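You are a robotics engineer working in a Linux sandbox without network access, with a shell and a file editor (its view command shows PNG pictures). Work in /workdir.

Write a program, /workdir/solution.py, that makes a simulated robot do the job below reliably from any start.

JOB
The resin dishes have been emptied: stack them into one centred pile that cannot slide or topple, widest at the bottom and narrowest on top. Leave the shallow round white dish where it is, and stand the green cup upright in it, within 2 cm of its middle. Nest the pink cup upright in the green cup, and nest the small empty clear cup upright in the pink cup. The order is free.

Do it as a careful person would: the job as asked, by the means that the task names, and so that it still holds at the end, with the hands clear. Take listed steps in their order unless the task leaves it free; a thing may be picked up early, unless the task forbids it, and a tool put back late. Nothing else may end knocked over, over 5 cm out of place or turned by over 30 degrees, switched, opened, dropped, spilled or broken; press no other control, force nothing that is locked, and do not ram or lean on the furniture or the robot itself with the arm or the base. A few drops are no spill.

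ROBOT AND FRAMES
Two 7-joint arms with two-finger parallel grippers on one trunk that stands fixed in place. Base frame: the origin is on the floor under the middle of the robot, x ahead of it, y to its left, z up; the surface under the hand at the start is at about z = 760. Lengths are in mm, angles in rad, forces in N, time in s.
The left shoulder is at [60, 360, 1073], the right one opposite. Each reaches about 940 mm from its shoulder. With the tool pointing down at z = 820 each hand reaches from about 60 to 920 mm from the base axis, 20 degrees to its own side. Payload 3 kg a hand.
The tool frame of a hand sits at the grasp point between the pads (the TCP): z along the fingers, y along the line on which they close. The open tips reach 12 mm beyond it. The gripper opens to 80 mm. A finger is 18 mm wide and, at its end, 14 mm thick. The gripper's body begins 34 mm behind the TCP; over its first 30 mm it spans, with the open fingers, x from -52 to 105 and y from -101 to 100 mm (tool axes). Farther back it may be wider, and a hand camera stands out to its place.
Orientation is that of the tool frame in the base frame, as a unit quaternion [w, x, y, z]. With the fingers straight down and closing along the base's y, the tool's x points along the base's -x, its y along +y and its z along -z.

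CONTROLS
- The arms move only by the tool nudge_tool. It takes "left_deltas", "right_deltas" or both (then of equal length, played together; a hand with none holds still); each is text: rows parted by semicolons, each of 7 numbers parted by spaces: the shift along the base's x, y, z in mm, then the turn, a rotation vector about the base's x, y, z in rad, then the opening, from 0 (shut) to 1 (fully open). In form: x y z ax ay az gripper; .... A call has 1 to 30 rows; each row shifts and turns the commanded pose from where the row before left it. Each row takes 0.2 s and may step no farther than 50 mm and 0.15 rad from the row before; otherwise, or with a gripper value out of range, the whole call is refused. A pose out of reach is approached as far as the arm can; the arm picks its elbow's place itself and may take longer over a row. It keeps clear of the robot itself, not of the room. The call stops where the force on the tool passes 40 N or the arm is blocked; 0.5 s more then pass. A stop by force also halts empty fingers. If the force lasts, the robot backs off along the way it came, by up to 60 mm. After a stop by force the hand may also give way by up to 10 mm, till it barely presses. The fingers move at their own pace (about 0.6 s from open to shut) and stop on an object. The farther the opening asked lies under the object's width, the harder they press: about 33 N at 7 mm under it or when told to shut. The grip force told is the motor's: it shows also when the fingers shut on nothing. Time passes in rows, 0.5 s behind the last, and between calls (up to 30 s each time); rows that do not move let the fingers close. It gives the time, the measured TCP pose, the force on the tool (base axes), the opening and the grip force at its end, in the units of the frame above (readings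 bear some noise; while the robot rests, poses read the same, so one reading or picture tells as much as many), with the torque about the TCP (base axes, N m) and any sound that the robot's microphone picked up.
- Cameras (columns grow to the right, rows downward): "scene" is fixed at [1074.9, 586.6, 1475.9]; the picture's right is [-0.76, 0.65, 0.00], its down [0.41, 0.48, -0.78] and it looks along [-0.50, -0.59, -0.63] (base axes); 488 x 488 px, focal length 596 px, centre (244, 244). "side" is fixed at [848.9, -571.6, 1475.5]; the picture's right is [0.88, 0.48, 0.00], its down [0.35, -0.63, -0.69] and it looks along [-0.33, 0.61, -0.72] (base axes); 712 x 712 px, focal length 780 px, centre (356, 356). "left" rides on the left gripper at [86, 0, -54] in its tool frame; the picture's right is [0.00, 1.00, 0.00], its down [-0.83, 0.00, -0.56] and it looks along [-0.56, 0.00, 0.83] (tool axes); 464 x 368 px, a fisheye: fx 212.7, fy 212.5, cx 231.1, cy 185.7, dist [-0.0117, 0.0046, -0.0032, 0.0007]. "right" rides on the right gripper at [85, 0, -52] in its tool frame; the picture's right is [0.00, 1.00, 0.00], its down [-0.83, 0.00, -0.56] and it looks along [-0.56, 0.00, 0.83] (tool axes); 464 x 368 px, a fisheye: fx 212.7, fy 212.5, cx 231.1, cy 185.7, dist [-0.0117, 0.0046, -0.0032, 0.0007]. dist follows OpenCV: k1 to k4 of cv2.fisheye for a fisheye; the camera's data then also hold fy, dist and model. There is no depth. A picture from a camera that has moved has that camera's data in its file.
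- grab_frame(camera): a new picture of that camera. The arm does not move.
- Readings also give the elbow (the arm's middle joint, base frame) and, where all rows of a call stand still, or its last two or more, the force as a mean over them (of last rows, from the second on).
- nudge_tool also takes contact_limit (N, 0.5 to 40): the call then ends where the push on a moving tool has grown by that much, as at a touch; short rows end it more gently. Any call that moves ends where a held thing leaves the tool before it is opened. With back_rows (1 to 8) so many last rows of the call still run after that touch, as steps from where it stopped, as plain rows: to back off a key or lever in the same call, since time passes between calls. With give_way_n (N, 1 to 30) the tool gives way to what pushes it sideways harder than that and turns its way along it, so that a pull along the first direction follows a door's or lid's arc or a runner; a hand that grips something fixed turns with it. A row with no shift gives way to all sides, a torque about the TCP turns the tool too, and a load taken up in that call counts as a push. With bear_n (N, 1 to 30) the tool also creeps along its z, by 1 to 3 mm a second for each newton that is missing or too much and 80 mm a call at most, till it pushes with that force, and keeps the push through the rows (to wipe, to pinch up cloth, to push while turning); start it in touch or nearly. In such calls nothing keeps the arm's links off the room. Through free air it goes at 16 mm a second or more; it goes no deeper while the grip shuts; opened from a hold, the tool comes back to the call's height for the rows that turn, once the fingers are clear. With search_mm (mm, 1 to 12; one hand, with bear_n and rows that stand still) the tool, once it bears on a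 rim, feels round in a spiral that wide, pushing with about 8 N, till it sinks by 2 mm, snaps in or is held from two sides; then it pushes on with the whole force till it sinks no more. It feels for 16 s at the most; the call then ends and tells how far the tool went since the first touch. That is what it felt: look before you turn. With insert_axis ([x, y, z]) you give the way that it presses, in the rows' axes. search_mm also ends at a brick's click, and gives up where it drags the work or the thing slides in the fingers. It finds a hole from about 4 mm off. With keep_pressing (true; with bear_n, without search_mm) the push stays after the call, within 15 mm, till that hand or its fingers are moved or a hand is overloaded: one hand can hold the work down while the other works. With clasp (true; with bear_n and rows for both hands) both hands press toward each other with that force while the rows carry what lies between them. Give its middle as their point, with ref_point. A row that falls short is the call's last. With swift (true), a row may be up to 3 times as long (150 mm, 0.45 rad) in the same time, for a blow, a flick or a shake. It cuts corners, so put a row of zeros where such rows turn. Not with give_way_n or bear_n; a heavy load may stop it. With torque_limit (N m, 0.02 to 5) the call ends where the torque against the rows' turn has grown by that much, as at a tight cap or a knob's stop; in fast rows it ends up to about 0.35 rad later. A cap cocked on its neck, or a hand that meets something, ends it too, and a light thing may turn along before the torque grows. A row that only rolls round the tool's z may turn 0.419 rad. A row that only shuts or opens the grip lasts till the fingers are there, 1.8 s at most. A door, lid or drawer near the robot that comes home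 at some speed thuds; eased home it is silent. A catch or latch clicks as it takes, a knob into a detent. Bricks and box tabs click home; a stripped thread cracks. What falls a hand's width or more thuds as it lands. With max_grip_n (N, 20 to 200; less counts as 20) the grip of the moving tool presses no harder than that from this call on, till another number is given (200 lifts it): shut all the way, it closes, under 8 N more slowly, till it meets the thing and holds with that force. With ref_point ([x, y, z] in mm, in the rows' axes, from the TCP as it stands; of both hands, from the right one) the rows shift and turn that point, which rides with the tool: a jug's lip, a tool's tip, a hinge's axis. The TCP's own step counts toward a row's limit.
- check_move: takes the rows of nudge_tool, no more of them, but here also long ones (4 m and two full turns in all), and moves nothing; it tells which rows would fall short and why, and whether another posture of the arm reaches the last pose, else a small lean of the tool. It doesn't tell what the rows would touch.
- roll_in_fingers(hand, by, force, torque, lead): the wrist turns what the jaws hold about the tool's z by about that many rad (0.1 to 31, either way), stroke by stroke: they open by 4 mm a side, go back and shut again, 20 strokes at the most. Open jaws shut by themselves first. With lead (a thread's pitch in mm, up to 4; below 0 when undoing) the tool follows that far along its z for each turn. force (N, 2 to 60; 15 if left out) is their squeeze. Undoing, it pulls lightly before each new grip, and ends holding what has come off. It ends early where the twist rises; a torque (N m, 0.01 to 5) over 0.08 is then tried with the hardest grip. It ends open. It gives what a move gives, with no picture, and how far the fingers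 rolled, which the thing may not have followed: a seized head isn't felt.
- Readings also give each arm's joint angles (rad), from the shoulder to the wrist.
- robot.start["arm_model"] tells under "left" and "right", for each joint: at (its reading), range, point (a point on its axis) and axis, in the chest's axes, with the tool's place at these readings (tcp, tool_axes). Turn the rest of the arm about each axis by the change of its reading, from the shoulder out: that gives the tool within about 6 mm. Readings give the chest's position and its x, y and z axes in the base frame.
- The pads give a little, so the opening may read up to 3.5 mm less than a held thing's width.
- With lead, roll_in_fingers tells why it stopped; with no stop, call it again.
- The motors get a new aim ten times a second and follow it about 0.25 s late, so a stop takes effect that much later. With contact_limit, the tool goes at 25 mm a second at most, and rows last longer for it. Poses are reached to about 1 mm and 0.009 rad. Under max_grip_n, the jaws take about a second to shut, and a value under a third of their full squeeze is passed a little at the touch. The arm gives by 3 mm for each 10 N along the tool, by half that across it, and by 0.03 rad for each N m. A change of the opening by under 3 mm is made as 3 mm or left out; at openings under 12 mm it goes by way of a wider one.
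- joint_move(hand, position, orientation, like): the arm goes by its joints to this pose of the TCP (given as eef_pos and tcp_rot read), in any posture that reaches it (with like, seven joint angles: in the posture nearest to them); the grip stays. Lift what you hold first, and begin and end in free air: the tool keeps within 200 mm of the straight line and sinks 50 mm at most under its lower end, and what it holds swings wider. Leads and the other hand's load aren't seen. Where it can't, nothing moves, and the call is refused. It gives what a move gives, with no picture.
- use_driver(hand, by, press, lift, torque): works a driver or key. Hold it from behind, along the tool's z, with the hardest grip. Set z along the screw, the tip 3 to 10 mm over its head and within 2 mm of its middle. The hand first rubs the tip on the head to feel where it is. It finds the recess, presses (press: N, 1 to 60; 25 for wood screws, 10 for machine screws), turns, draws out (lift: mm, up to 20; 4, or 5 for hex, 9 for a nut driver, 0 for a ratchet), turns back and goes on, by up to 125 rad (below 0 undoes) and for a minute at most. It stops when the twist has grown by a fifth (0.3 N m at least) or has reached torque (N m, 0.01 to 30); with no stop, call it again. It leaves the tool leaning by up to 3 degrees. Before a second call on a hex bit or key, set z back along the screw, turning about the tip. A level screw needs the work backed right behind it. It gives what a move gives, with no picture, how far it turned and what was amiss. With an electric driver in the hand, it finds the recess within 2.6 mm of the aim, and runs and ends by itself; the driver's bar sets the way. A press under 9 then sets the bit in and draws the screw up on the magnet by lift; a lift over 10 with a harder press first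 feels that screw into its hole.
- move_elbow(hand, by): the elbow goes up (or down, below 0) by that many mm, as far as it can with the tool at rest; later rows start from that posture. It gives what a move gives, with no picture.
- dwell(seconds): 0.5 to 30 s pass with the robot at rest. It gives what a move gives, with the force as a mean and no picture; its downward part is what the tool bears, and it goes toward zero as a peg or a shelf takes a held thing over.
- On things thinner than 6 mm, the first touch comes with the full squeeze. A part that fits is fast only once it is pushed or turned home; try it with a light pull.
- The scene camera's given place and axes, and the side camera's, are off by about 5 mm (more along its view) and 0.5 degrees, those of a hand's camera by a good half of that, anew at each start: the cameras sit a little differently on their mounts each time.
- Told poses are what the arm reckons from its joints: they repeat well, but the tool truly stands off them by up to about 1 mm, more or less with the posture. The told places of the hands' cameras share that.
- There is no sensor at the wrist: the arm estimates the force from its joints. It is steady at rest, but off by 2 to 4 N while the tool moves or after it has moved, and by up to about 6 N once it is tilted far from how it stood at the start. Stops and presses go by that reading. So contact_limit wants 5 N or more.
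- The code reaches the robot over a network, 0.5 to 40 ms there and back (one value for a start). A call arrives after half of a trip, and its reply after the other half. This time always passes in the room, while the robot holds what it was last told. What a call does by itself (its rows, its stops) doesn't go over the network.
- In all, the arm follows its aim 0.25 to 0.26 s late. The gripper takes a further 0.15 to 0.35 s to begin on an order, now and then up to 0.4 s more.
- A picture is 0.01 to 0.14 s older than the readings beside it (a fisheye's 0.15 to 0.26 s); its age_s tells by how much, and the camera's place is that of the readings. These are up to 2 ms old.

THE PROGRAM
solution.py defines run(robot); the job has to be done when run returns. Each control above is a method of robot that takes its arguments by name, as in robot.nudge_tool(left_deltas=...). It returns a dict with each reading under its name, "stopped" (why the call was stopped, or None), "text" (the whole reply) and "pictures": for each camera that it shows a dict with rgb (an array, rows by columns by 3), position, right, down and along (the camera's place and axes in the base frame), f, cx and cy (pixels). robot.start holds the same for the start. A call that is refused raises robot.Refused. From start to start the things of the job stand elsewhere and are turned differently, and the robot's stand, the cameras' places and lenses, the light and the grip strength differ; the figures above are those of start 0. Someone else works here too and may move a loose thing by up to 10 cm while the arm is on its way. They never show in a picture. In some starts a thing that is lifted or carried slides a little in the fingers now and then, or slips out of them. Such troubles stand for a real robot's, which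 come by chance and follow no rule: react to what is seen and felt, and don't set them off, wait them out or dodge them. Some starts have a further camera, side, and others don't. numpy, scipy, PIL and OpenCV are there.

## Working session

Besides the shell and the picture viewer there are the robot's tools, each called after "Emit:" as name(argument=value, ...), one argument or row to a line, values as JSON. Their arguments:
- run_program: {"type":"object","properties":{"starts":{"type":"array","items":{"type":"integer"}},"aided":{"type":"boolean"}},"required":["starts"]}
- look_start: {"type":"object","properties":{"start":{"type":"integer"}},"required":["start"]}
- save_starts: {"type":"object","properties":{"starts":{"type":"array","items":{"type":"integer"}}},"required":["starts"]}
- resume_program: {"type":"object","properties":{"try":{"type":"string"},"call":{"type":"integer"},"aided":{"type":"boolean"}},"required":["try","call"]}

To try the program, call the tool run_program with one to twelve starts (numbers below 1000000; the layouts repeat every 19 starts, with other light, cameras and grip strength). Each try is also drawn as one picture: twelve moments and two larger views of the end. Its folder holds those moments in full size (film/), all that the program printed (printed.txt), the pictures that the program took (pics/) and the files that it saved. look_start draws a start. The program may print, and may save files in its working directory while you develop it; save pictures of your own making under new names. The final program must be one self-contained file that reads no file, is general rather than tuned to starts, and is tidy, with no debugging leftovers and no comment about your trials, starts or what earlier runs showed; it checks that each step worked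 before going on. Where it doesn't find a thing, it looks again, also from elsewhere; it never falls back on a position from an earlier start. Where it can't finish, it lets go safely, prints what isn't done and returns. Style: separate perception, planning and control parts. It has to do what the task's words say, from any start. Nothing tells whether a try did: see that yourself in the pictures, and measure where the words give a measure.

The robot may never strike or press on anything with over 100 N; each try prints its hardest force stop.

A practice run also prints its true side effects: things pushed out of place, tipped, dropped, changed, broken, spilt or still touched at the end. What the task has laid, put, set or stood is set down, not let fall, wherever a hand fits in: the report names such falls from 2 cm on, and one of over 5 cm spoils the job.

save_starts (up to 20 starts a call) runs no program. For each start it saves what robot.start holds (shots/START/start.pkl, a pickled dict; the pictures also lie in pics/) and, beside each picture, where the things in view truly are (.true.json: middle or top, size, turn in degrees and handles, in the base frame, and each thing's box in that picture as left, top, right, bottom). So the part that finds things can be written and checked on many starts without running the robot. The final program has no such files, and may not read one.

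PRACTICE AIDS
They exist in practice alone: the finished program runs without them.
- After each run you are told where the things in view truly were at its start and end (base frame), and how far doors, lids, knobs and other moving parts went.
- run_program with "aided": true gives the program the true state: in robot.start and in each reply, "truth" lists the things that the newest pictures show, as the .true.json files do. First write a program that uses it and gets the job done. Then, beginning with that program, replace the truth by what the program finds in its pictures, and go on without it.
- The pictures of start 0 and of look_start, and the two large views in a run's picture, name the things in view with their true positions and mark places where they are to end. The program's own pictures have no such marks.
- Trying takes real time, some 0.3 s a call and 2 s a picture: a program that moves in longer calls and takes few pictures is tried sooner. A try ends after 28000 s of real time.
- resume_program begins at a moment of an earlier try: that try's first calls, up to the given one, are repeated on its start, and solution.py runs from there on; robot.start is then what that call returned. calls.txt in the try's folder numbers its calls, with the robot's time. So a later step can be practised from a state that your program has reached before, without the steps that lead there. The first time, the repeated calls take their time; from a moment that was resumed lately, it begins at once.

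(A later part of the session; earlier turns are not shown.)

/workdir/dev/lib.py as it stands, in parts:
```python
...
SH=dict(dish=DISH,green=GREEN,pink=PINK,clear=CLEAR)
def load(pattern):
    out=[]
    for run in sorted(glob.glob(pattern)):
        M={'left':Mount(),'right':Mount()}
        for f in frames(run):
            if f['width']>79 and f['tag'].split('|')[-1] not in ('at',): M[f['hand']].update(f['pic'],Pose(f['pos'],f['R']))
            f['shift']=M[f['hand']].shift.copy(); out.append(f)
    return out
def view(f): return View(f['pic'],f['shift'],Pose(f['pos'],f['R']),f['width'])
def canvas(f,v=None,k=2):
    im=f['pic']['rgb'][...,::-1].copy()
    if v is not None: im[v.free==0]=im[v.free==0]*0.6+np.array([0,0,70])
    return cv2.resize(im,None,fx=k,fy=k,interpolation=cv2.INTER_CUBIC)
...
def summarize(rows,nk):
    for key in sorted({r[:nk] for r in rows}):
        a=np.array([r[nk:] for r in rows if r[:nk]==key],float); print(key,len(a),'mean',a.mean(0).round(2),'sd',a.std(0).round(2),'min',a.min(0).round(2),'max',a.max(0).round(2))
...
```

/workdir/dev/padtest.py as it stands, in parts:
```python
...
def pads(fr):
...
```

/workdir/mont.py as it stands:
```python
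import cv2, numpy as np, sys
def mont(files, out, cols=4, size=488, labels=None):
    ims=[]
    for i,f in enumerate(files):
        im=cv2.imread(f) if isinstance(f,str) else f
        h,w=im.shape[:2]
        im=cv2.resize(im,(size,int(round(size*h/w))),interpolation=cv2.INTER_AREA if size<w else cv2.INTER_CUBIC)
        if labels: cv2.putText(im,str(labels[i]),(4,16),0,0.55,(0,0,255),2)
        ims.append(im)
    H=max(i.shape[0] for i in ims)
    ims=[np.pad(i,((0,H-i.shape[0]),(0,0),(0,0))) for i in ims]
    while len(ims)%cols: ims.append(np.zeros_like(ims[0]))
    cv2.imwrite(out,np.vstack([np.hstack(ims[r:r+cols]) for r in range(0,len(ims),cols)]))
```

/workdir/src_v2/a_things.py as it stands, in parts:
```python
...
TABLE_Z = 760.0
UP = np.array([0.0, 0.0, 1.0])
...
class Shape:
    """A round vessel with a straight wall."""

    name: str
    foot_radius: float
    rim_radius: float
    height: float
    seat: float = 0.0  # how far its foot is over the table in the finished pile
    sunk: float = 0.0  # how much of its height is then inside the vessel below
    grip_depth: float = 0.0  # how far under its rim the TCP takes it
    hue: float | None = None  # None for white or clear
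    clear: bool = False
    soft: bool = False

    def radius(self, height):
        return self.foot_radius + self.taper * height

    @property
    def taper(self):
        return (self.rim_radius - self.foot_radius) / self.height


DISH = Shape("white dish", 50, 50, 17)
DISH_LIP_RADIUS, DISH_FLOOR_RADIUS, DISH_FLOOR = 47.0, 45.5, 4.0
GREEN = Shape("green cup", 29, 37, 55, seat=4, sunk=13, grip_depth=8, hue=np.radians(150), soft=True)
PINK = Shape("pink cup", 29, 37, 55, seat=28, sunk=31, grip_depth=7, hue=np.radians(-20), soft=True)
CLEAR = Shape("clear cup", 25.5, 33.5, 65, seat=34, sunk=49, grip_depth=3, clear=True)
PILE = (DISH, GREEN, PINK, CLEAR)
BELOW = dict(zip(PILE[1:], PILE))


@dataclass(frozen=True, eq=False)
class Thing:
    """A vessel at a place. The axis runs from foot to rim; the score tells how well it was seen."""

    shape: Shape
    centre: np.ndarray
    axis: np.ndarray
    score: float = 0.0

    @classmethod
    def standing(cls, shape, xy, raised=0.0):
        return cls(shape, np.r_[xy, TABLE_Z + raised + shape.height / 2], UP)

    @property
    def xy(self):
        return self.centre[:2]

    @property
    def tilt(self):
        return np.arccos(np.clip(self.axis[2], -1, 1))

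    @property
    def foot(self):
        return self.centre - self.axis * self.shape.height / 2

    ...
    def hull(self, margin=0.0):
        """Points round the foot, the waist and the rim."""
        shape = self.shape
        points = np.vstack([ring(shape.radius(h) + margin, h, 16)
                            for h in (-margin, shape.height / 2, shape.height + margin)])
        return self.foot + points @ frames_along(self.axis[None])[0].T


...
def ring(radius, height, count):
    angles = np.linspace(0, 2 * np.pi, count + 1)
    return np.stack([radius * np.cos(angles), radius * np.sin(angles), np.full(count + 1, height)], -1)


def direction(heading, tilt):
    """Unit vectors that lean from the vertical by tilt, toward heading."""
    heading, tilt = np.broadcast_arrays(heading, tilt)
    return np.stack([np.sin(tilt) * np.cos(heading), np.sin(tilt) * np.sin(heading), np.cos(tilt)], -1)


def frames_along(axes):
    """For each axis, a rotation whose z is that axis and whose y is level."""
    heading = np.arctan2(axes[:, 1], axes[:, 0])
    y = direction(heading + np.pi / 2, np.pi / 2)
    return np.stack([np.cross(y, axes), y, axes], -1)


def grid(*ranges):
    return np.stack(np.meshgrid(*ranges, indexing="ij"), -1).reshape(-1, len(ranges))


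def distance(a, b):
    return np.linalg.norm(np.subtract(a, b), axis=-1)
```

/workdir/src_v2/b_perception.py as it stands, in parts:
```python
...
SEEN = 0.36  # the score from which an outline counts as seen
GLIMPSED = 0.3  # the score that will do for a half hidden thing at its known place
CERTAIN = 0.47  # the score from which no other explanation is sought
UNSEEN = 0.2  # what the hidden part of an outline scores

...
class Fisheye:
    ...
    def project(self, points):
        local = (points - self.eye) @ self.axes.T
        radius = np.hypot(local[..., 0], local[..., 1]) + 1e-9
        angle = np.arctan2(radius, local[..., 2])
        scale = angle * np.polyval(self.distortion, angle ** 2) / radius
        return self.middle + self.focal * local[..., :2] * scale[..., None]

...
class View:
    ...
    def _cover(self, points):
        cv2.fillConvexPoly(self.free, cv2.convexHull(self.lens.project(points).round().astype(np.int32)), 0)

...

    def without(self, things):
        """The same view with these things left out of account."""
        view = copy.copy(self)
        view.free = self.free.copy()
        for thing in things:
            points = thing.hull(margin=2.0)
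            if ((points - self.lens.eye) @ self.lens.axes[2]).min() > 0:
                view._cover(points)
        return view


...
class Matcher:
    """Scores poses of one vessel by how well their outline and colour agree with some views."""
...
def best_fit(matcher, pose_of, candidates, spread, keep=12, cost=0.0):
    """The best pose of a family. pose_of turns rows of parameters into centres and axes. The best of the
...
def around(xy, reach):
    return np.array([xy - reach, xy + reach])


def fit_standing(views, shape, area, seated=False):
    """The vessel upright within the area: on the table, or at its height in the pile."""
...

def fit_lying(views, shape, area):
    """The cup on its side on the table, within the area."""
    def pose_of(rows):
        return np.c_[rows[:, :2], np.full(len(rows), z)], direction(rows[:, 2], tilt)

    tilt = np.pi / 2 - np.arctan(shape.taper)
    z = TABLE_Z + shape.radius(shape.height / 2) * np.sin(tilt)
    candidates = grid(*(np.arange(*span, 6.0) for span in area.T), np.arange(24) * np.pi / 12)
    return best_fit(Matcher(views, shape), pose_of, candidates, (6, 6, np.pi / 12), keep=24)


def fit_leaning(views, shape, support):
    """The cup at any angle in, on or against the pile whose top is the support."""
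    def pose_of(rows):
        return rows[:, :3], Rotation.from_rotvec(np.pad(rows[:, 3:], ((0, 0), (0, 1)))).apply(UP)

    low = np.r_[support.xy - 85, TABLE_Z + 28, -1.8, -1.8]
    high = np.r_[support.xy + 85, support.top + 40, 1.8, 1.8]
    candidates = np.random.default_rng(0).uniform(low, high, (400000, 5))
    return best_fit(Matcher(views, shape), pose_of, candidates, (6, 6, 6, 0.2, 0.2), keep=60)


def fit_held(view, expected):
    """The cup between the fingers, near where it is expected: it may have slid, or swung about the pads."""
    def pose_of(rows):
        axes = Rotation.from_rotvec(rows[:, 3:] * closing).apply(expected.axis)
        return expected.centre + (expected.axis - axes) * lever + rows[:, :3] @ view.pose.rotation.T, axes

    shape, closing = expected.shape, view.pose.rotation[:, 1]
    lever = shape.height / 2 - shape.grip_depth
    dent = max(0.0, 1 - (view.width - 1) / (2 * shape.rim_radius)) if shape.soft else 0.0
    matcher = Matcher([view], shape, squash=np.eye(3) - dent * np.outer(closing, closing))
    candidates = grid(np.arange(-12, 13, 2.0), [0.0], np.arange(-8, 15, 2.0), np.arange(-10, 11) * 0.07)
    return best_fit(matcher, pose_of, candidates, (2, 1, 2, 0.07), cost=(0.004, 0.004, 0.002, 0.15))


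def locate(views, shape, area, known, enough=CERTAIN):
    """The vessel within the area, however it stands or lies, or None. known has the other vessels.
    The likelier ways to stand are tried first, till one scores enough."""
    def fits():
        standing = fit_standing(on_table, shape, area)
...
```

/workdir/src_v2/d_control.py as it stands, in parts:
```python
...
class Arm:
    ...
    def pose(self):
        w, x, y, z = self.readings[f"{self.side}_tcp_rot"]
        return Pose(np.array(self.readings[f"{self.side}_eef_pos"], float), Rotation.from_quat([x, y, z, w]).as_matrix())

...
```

```bash
cd /workdir && for s in 2 10; do echo == $s; grep INJECT runs/013_start$s/out.txt; sed -n '/slipped/,$p' runs/013_start$s/out.txt | head -3 | cut -c1-190; done; cat dev/data.py dev/mont.py; ls runs/013_start2; cat runs/013_start2/calls.txt | head -5
```

```text
== 2
INJECT drop clear cup 5 mm before the goal
Setback: the cup slipped out of the fingers.
  #82 t110.0 locate inspect clear cup [ 605.  -321.8  826.5] tilt 0 score 0.54 | err [-0.   1.2 -2.5] true tilt 2 (0.3s)
Done: the green, pink and clear cups are nested in the white dish.
== 10
INJECT drop pink cup 7 mm before the goal
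Setback: the cup slipped out of the fingers.
  #60 t76.7 locate inspect pink cup [591.3 -55.6 815.5] tilt 0 score 0.58 | err [ 0.3  0.4 -0.5] true tilt 0 (0.3s)
PLAN clear cup left pitch 0.0 yaws -0.17 -0.70 seat effort 5.4 (0.9s)
import pickle, glob, numpy as np
from scipy.spatial.transform import Rotation as Rot
NAMES={'green silicone cup':'green','pink silicone cup':'pink','spare cup':'clear','coaster mould':'dish'}
def frames(run):
    """yield dict per hand picture"""
    log=pickle.load(open(run+'/log.pkl','rb')); last=None; out=[]
    for i,(name,kw,r,tag) in enumerate(log):
        if 'left_eef_pos' in r: last=r
        for cam,p in (r.get('pictures') or {}).items():
            if cam not in ('left','right'): continue
            w,x,y,z=last[cam+'_tcp_rot']
            out.append(dict(i=i,hand=cam,pic=p,pos=np.array(last[cam+'_eef_pos']),R=Rot.from_quat([x,y,z,w]).as_matrix(),width=last[cam+'_grip_width'],force=last[cam+'_grip_force'],
                tag=tag.split(':')[-1],stack=tag.split(':')[0],truth={NAMES[t['name']]:t for t in r.get('truth',[]) if t['name'] in NAMES},run=run))
    return out
calls.txt
film
film.png
log.pkl
out.txt
pics
printed.txt
solution.py
1 2.1 s nudge_tool
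2 2.2 s grab_frame
3 4.0 s nudge_tool
4 4.0 s grab_frame
5 14.3 s nudge_toolcat: dev/mont.py: No such file or directory
```

```bash
cd /workdir && cat mont.py; cat > dev/v1.py <<'E'
from lib import *
ims=[]
for run,calls in (('013_start0',(87,89)),('013_start1',(83,85,89)),('013_start2',(80,82)),('013_start14',(56,58)),('013_start11',(57,59)),('013_start6',(35,))):
    for f in load('/workdir/runs/'+run):
        if f['i'] in calls:
            im=canvas(f,k=1); cv2.putText(im,'%s #%d'%(run,f['i']),(5,15),0,0.5,(0,255,255),1); ims.append(im)
print(len(ims))
ims+= [np.zeros_like(ims[0])]*(-len(ims)%4)
cv2.imwrite('/tmp/m.png',np.vstack([np.hstack(ims[i:i+4]) for i in range(0,len(ims),4)]))
E
cd dev && python3 v1.py
```

```text
import cv2, numpy as np, sys
def mont(files, out, cols=4, size=488, labels=None):
    ims=[]
    for i,f in enumerate(files):
        im=cv2.imread(f) if isinstance(f,str) else f
        h,w=im.shape[:2]
        im=cv2.resize(im,(size,int(round(size*h/w))),interpolation=cv2.INTER_AREA if size<w else cv2.INTER_CUBIC)
        if labels: cv2.putText(im,str(labels[i]),(4,16),0,0.55,(0,0,255),2)
        ims.append(im)
    H=max(i.shape[0] for i in ims)
    ims=[np.pad(i,((0,H-i.shape[0]),(0,0),(0,0))) for i in ims]
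    while len(ims)%cols: ims.append(np.zeros_like(ims[0]))
    cv2.imwrite(out,np.vstack([np.hstack(ims[r:r+cols]) for r in range(0,len(ims),cols)]))
12
```

View /tmp/m.png

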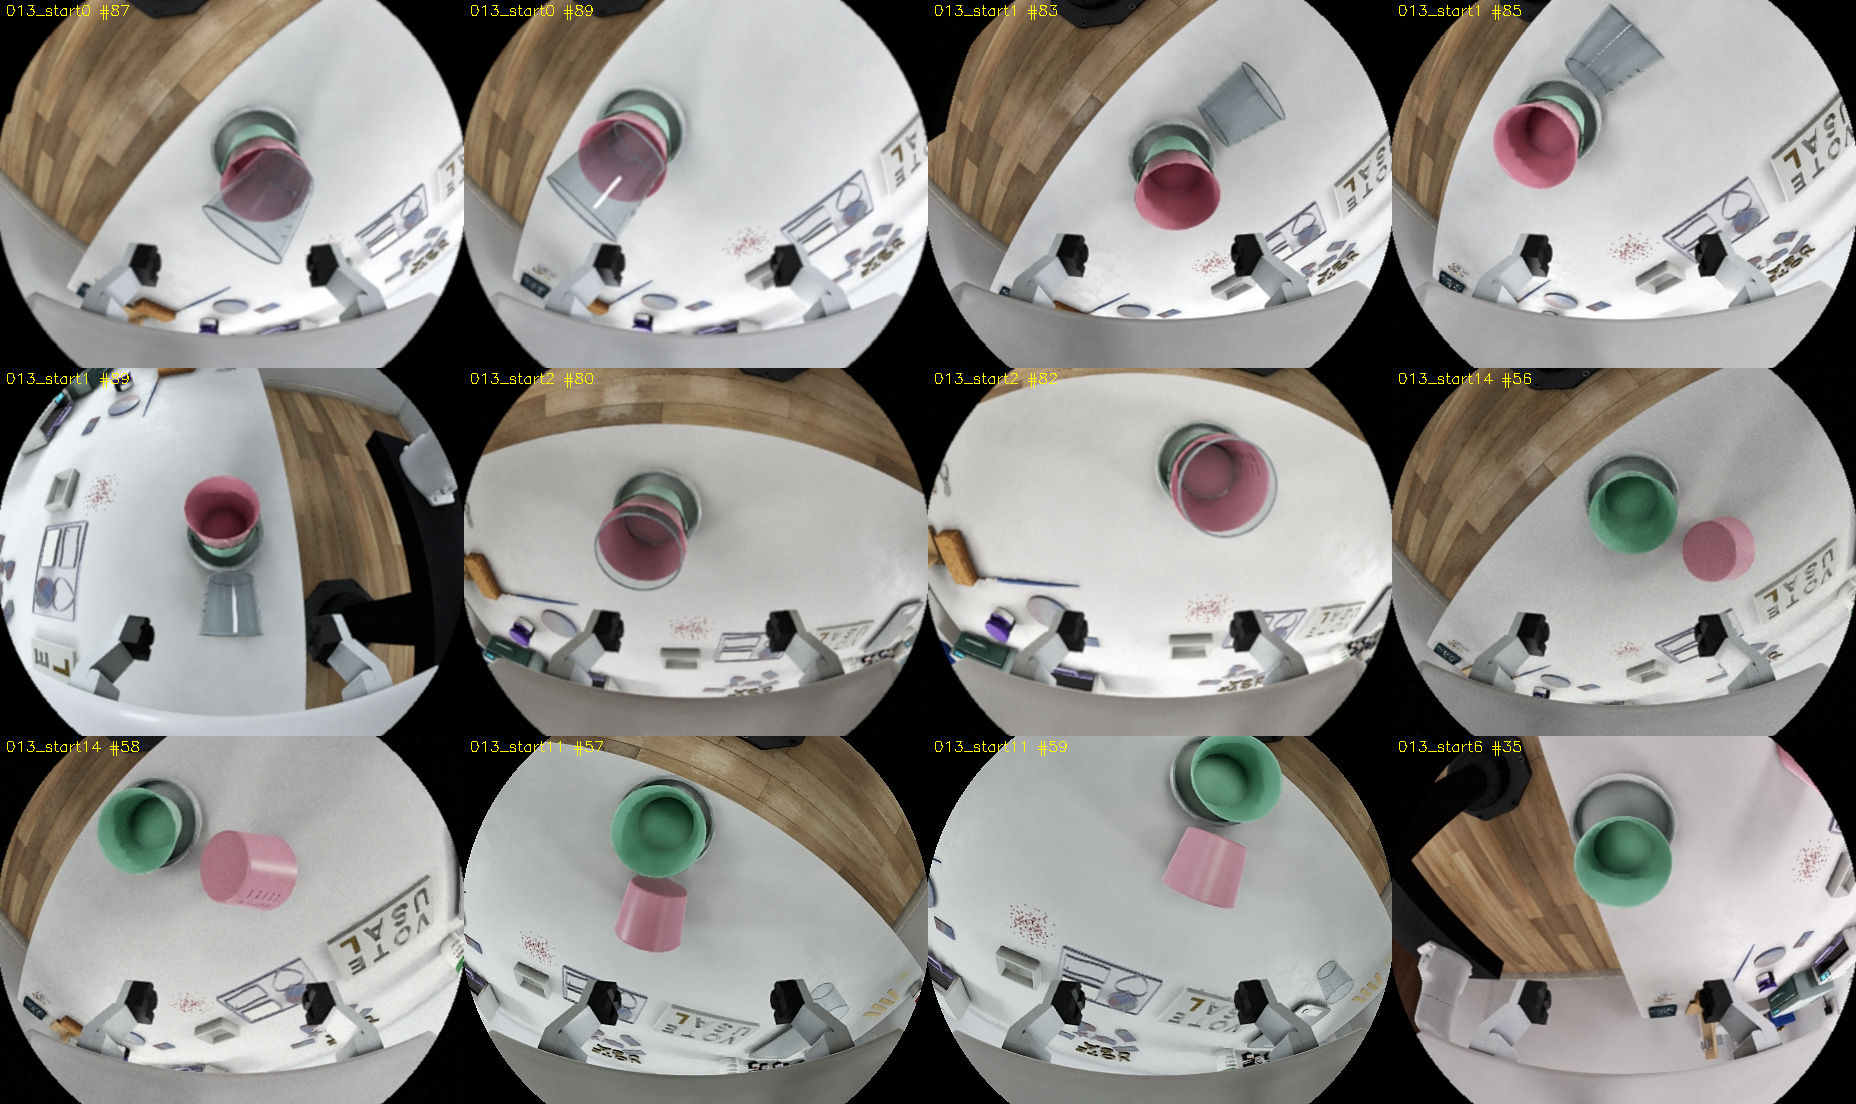

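```bash
cd /workdir && cat > dev/pairs.py <<'E'
from lib import *
def pairs(pattern):
    out=[]
    for run in sorted(glob.glob(pattern)):
        fs=[f for f in load(run) if 'look<inspect' in f['stack']]
        for a,b in zip(fs[::2],fs[1::2]):
            tr={**a['truth'],**b['truth']}
            out.append((run.split('/')[-1],b['i'],[a,b],tr))
    return out
def upright(tr,k): return Thing(SH[k],np.array(tr[k]['centre'],float),UP)
E
cat > dev/ev10.py <<'E'
from pairs import *
from multiprocessing import Pool
def rims(v,things):
    v=copy.copy(v); v.free=v.free.copy()
    for t in things:
        pts=t.foot+ring(t.shape.rim_radius-0.5,t.shape.height,36)
        cv2.polylines(v.free,[v.lens.project(pts).round().astype(np.int32)],True,0,5)
    return v
def one(run):
  rows=[]
  for name,i,fs,tr in pairs(run):
    V=[view(f) for f in fs]
    if not all(k in tr for k in('green',)): continue
    G=upright(tr,'green')
    if tr['green']['tilt']>3: continue
    eye=fs[0]['pos'][:2]
    if distance(eye,G.xy)>120: continue
    inp=lambda k: k in tr and distance(tr[k]['centre'][:2],G.xy)<8 and tr[k]['tilt']<5
    level=sum(inp(k) for k in('green','pink','clear'))
    things=[upright(tr,k) for k in('green','pink','clear') if inp(k)]
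    if inp('dish'):
        d=fit_standing([v.without(things) for v in V],DISH,around(G.xy,8)); rows.append(('dish under',level,d.score,distance(d.xy,tr['dish']['centre'][:2])))
        g=fit_standing([v.without(things[1:]) for v in V],GREEN,around(G.xy,8),seated=True); rows.append(('green masked',level,g.score,distance(g.xy,G.xy)))
        g=fit_standing(V,GREEN,around(G.xy,8),seated=True); rows.append(('green',level,g.score,distance(g.xy,G.xy)))
    if inp('pink'):
        P=upright(tr,'pink')
        p=fit_standing(V,PINK,around(G.xy,8),seated=True); rows.append(('pink',level,p.score,distance(p.xy,P.xy)))
        for lab,W in (('clear',V),('clear rims',[rims(v,things[:2]) for v in V])):
          for r in (3,20):
            c=fit_standing(W,CLEAR,around(P.xy,r),seated=True); rows.append((lab+' %d'%r,level,c.score,distance(c.xy,P.xy)))
  return rows
if __name__=='__main__':
    runs=sorted(glob.glob('/workdir/runs/011_*')+glob.glob('/workdir/runs/009_*')+glob.glob('/workdir/runs/008_*'))
    with Pool(4) as p: rows=sum(p.map(one,runs),[])
    summarize(rows,2)
E
nproc; cd dev && time python3 ev10.py
```

```text
2
('clear 20', np.int64(2)) 19 mean [0.36 7.87] sd [0.02 2.93] min [0.32 5.66] max [ 0.39 16.15]
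('clear 20', 3) 19 mean [0.52 1.37] sd [0.04 0.96] min [0.43 0.28] max [0.56 4.  ]
('clear 3', np.int64(2)) 19 mean [0.35 8.08] sd [0.03 2.34] min [0.31 5.74] max [ 0.39 14.45]
('clear 3', 3) 19 mean [0.52 1.38] sd [0.04 0.96] min [0.43 0.24] max [0.56 3.99]
('clear rims 20', np.int64(2)) 19 mean [ 0.17 16.72] sd [0.02 5.64] min [0.14 5.22] max [ 0.24 28.3 ]
('clear rims 20', 3) 19 mean [0.45 1.55] sd [0.03 0.92] min [0.4  0.28] max [0.5  4.02]
('clear rims 3', np.int64(2)) 19 mean [0.14 6.57] sd [0.03 2.23] min [0.08 1.76] max [ 0.24 10.48]
('clear rims 3', 3) 19 mean [0.45 1.54] sd [0.03 0.93] min [0.39 0.29] max [0.5  4.03]
('dish under', np.int64(1)) 19 mean [0.37 0.92] sd [0.01 0.55] min [0.35 0.07] max [0.38 2.32]
('dish under', np.int64(2)) 19 mean [0.37 1.73] sd [0.01 1.19] min [0.34 0.47] max [0.41 5.04]
('dish under', 3) 19 mean [0.37 1.07] sd [0.02 0.55] min [0.35 0.34] max [0.4  2.51]
('green', np.int64(1)) 19 mean [0.59 0.91] sd [0.02 0.33] min [0.53 0.12] max [0.62 1.68]
('green', np.int64(2)) 19 mean [ 0.08 10.28] sd [0.02 2.78] min [0.06 4.89] max [ 0.13 17.81]
('green', 3) 19 mean [ 0.08 10.82] sd [0.02 3.27] min [0.04 1.86] max [ 0.12 20.18]
('green masked', np.int64(1)) 19 mean [0.59 0.91] sd [0.02 0.33] min [0.53 0.12] max [0.62 1.68]
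('green masked', np.int64(2)) 19 mean [0.24 9.39] sd [0.03 1.52] min [0.18 6.46] max [ 0.3 12.8]
('green masked', 3) 19 mean [ 0.24 10.61] sd [0.03 1.84] min [0.18 7.54] max [ 0.29 13.58]
('pink', np.int64(2)) 19 mean [0.59 1.67] sd [0.02 0.96] min [0.54 0.32] max [0.62 4.31]
('pink', 3) 19 mean [0.53 1.26] sd [0.02 0.55] min [0.5  0.36] max [0.58 2.28]
real	0m14.032s
user	0m25.900s
sys	0m1.380s
```

```bash
cd /workdir && python3 - <<'E'
import re
def sub(path, old, new, count=1):
    s=open(path).read(); assert s.count(old)>=1, (path, old[:60]); open(path,'w').write(s.replace(old,new,count))
A='src/a_things.py'
sub(A,'''    grip_depth: float = 0.0  # how far under its rim the TCP takes it
''','''    grip_depth: float = 0.0  # how far under its rim the TCP takes it
    squeeze: float = 0.0  # how far under its width the fingers are sent
''')
sub(A,'''        return (self.rim_radius - self.foot_radius) / self.height

''','''        return (self.rim_radius - self.foot_radius) / self.height

    @property
    def lying_tilt(self):
        return np.pi / 2 - np.arctan(self.taper)

    def extent(self, tilt, above_centre=0.0):
        """How far the vessel, at this tilt, reaches down from a point on its axis."""
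        across, along = np.abs(np.sin(tilt)), np.cos(tilt)
        return np.maximum(self.foot_radius * across + (above_centre + self.height / 2) * along,
                          self.rim_radius * across + (above_centre - self.height / 2) * along)

''')
sub(A,'''GREEN = Shape("green cup", 29, 37, 55, seat=4, sunk=13, grip_depth=8, hue=np.radians(150), soft=True)
PINK = Shape("pink cup", 29, 37, 55, seat=28, sunk=31, grip_depth=7, hue=np.radians(-20), soft=True)
CLEAR = Shape("clear cup", 25.5, 33.5, 65, seat=34, sunk=49, grip_depth=3, clear=True)''',
'''GREEN = Shape("green cup", 29, 37, 55, seat=4, sunk=13, grip_depth=8, squeeze=13, hue=np.radians(150), soft=True)
PINK = Shape("pink cup", 29, 37, 55, seat=28, sunk=31, grip_depth=7, squeeze=13, hue=np.radians(-20), soft=True)
CLEAR = Shape("clear cup", 25.5, 33.5, 65, seat=34, sunk=49, grip_depth=3, squeeze=7, clear=True)''')
sub(A,'''    @property
    def xy(self):
''','''    @classmethod
    def lying(cls, shape, xy, heading):
        return cls(shape, np.r_[xy, TABLE_Z + shape.extent(shape.lying_tilt)], direction(heading, shape.lying_tilt))

    @property
    def xy(self):
''')
sub(A,'''def grid(*ranges):''','''def unit(vectors):
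    return vectors / np.linalg.norm(vectors, axis=-1, keepdims=True)


def grid(*ranges):''')

B='src/b_perception.py'
sub(B,'''GLIMPSED = 0.3  # the score that will do for a half hidden thing at its known place
CERTAIN = 0.47  # the score from which no other explanation is sought
''','''GLIMPSED = 0.3  # the score that will do for a half hidden thing at its known place
CERTAIN, CERTAIN_IF_PALE = 0.47, 0.4  # the scores from which no other explanation is sought
''')
sub(B,'''    def without(self, things):
        """The same view with these things left out of account."""
        view = copy.copy(self)
        view.free = self.free.copy()
        for thing in things:
            points = thing.hull(margin=2.0)
            if ((points - self.lens.eye) @ self.lens.axes[2]).min() > 0:
                view._cover(points)
        return view
''','''    def without(self, things, rims_only=False):
        """The same view with these things, or just their rims, left out of account."""
        view = copy.copy(self)
        view.free = self.free.copy()
        for thing in things:
            points = thing.hull(margin=2.0)
            if ((points - self.lens.eye) @ self.lens.axes[2]).min() < 0:
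                continue
            if rims_only:
                cv2.polylines(view.free, [self.lens.project(thing.rim).round().astype(np.int32)], True, 0, 5)
            else:
                view._cover(points)
        return view
''')
sub(A,'''    @property
    def top(self):''','''    @property
    def rim(self):
        return self._placed(ring(self.shape.rim_radius - 0.5, self.shape.height, 36))

    @property
    def top(self):''')
sub(A,'''        points = np.vstack([ring(shape.radius(h) + margin, h, 16)
                            for h in (-margin, shape.height / 2, shape.height + margin)])
        return self.foot + points @ frames_along(self.axis[None])[0].T
''','''        return self._placed(np.vstack([ring(shape.radius(h) + margin, h, 16)
                                       for h in (-margin, shape.height / 2, shape.height + margin)]))

    def _placed(self, points):
        return self.foot + points @ frames_along(self.axis[None])[0].T
''')
s=open(B).read(); i=s.index('def fit_lying(')
s=s[:i]+'''def fit_lying(views, shape, area):
    """The cup on its side on the table, within the area."""
    def pose_of(rows):
        return np.c_[rows[:, :2], np.full(len(rows), z)], direction(rows[:, 2], shape.lying_tilt)

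    z = TABLE_Z + shape.extent(shape.lying_tilt)
    candidates = grid(*(np.arange(*span, 6.0) for span in area.T), np.arange(24) * np.pi / 12)
    return best_fit(Matcher(views, shape), pose_of, candidates, (6, 6, np.pi / 12), keep=24)


def fit_askew(views, shape, area, support):
    """The cup at any angle: on the table within the area, or caught on the pile that the support tops."""
    random, count = np.random.default_rng(0), 300000
    places = np.c_[random.uniform(*area, (count, 2)), np.full(count, TABLE_Z)]
    if support:
        low, high = np.c_[around(support.xy, 70), [TABLE_Z, support.top]]
        places = np.vstack([places, random.uniform(low, high, (count, 3))])
    axes = unit(random.normal(size=places.shape))
    candidates = np.c_[places + np.outer(shape.extent(np.arccos(axes[:, 2])), UP), axes]
    return best_fit(Matcher(views, shape), lambda rows: (rows[:, :3], unit(rows[:, 3:])), candidates,
                    (6, 6, 6, 0.2, 0.2, 0.2), keep=60)


def fit_held(view, expected):
    """The cup between the fingers, near where it is expected: it may have slid, or swung about the pads."""
    def pose_of(rows):
        swing = Rotation.from_rotvec(rows[:, 3:] * closing)
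        centres = tool.position + swing.apply(expected.centre - tool.position) + rows[:, :3] @ tool.rotation.T
        return centres, swing.apply(expected.axis)

    shape, tool, closing = expected.shape, view.pose, view.pose.rotation[:, 1]
    by_rim = (tool.position - expected.centre) @ expected.axis > 0
    dent = max(0.0, 1 - (view.width - 1) / (2 * shape.rim_radius)) if shape.soft and by_rim else 0.0
    matcher = Matcher([view], shape, squash=np.eye(3) - dent * np.outer(closing, closing))
    candidates = grid(np.arange(-12, 13, 2.0), [0.0], np.arange(-8, 15, 2.0), np.arange(-10, 11) * 0.07)
    return best_fit(matcher, pose_of, candidates, (2, 1, 2, 0.07), cost=(0.004, 0.004, 0.002, 0.15))


def apart_from(views, shape, others, rims_only=False):
    """The views in which to seek a vessel: one with no colour of its own must not borrow the others' edges."""
    return views if shape.hue else [view.without(others, rims_only) for view in views]


def refit(views, cup, others):
    """The cup close to the pose that it was last seen in, or None if it isn't there."""
    def pose_of(rows):
        return cup.centre + rows[:, :3], unit(cup.axis + rows[:, 3:])

    views = apart_from(views, cup.shape, others, rims_only=True)
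    if cup.tilt == 0:
        seen = fit_standing(views, cup.shape, around(cup.xy, 12), seated=cup.foot[2] > TABLE_Z + 1)
    else:
        seen = best_fit(Matcher(views, cup.shape), pose_of, np.zeros((1, 6)), (3, 3, 3, 0.05, 0.05, 0.05),
                        cost=(0.005, 0.005, 0.015, 0.4, 0.4, 0.4))
    return seen if seen.score > GLIMPSED and distance(seen.centre, cup.centre) < 15 else None


def locate(views, shape, area, known, hasty=False):
    """The vessel within the area, however it stands or lies, or None. known has the other vessels.
    The likelier ways to stand are tried first, till one is certain or, if hasty, till one is seen."""
    def fits():
        standing = fit_standing(on_table, shape, area)
        if not support or distance(standing.xy, support.xy) > support.spread:
            yield standing, 0.0
        if shape is DISH:
            if GREEN in known:
                yield fit_standing(on_table, shape, around(known[GREEN].xy, 12)), GLIMPSED - SEEN
            return
        if support:
            yield fit_standing(in_pile, shape, around(support.xy, 20), seated=True), 0.0
        yield fit_lying(on_table, shape, area), 0.01
        yield fit_askew(in_pile, shape, area, support), 0.03

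    others = [thing for thing in known.values() if thing.shape is not shape]
    on_table, in_pile = (apart_from(views, shape, others, rims_only) for rims_only in (False, True))
    support = known.get(BELOW.get(shape))
    if support and not np.all((area[0] - 60 < support.xy) & (support.xy < area[1] + 60)):
        support = None
    best, best_merit = None, SEEN
    for thing, doubt in fits():
        if thing.score - doubt > best_merit:
            best, best_merit = thing, thing.score - doubt
        if best_merit > (SEEN if hasty else CERTAIN if shape.hue else CERTAIN_IF_PALE):
            break
    return best


'''
open(B,'w').write(s)
E
cat > dev/ev11.py <<'E'
from pairs import *
from multiprocessing import Pool
def one(run):
  out=[]; seen=set()
  for name,i,fs,tr in pairs(run):
    V=[view(f) for f in fs]; eye=(fs[0]['pos'][:2]+fs[1]['pos'][:2])/2
    for k in('green','pink','clear'):
        if k not in tr or tr[k]['tilt']<6 or distance(tr[k]['centre'][:2],eye)>150: continue
        key=(k,tuple(tr[k]['centre']))
        if key in seen: continue
        seen.add(key)
        known={SH[o]:upright(tr,o) for o in tr if o!=k}; sh=SH[k]; others=list(known.values()); area=around(eye-[25,0],130)
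        sup=known.get(BELOW[sh]); T,P=apart_from(V,sh,others),apart_from(V,sh,others,True)
        s='%s #%d %s true tilt %d:'%(name,i,k,tr[k]['tilt'])
        for lab,fn in (('stand',lambda:fit_standing(T,sh,area)),('seat',lambda:fit_standing(P,sh,around(sup.xy,20),True)),('lie',lambda:fit_lying(T,sh,area)),('askew',lambda:fit_askew(P,sh,area,sup))):
            t0=time.time(); r=fn(); s+=' | %s %.2f e%.0f t%.0f'%(lab,r.score,distance(r.centre,tr[k]['centre']),np.degrees(r.tilt))
        print(s,'%.0fs'%(time.time()-t0),flush=True)
if __name__=='__main__':
    runs=sorted(sum((glob.glob('/workdir/runs/'+p) for p in sys.argv[1:]),[]))
    with Pool(2) as p: p.map(one,runs,1)
E
cd dev && time python3 ev11.py '013_*'
```

```text
013_start0 #89 clear true tilt 46: | stand 0.20 e72 t0 | seat 0.19 e34 t0 | lie 0.24 e199 t83 | askew 0.41 e1 t47 13s
013_start1 #85 clear true tilt 83: | stand 0.19 e69 t0 | seat 0.17 e77 t0 | lie 0.48 e2 t83 | askew 0.50 e3 t82 13s
013_start11 #59 pink true tilt 81: | stand 0.24 e10 t0 | seat 0.03 e80 t0 | lie 0.63 e3 t82 | askew 0.64 e3 t80 14s
013_start13 #58 pink true tilt 14: | stand 0.34 e8 t0 | seat 0.02 e63 t0 | lie 0.23 e9 t82 | askew 0.58 e1 t14 14s
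013_start14 #58 pink true tilt 129: | stand 0.24 e22 t0 | seat 0.01 e88 t0 | lie 0.24 e15 t82 | askew 0.59 e1 t127 13s
013_start3 #59 pink true tilt 81: | stand 0.20 e6 t0 | seat 0.02 e59 t0 | lie 0.55 e1 t82 | askew 0.56 e2 t81 13s
013_start4 #88 clear true tilt 83: | stand 0.20 e72 t0 | seat 0.20 e90 t0 | lie 0.48 e2 t83 | askew 0.49 e2 t83 13s
013_start5 #86 clear true tilt 83: | stand 0.20 e94 t0 | seat 0.16 e77 t0 | lie 0.49 e2 t83 | askew 0.51 e2 t82 13s
013_start6 #31 green true tilt 17: | stand 0.31 e18 t0 | seat 0.36 e15 t0 | lie 0.27 e11 t82 | askew 0.60 e1 t17 13s
013_start8 #85 clear true tilt 83: | stand 0.19 e98 t0 | seat 0.14 e92 t0 | lie 0.45 e2 t83 | askew 0.46 e2 t83 13s
real	1m19.751s
user	2m32.436s
sys	0m0.957s
```

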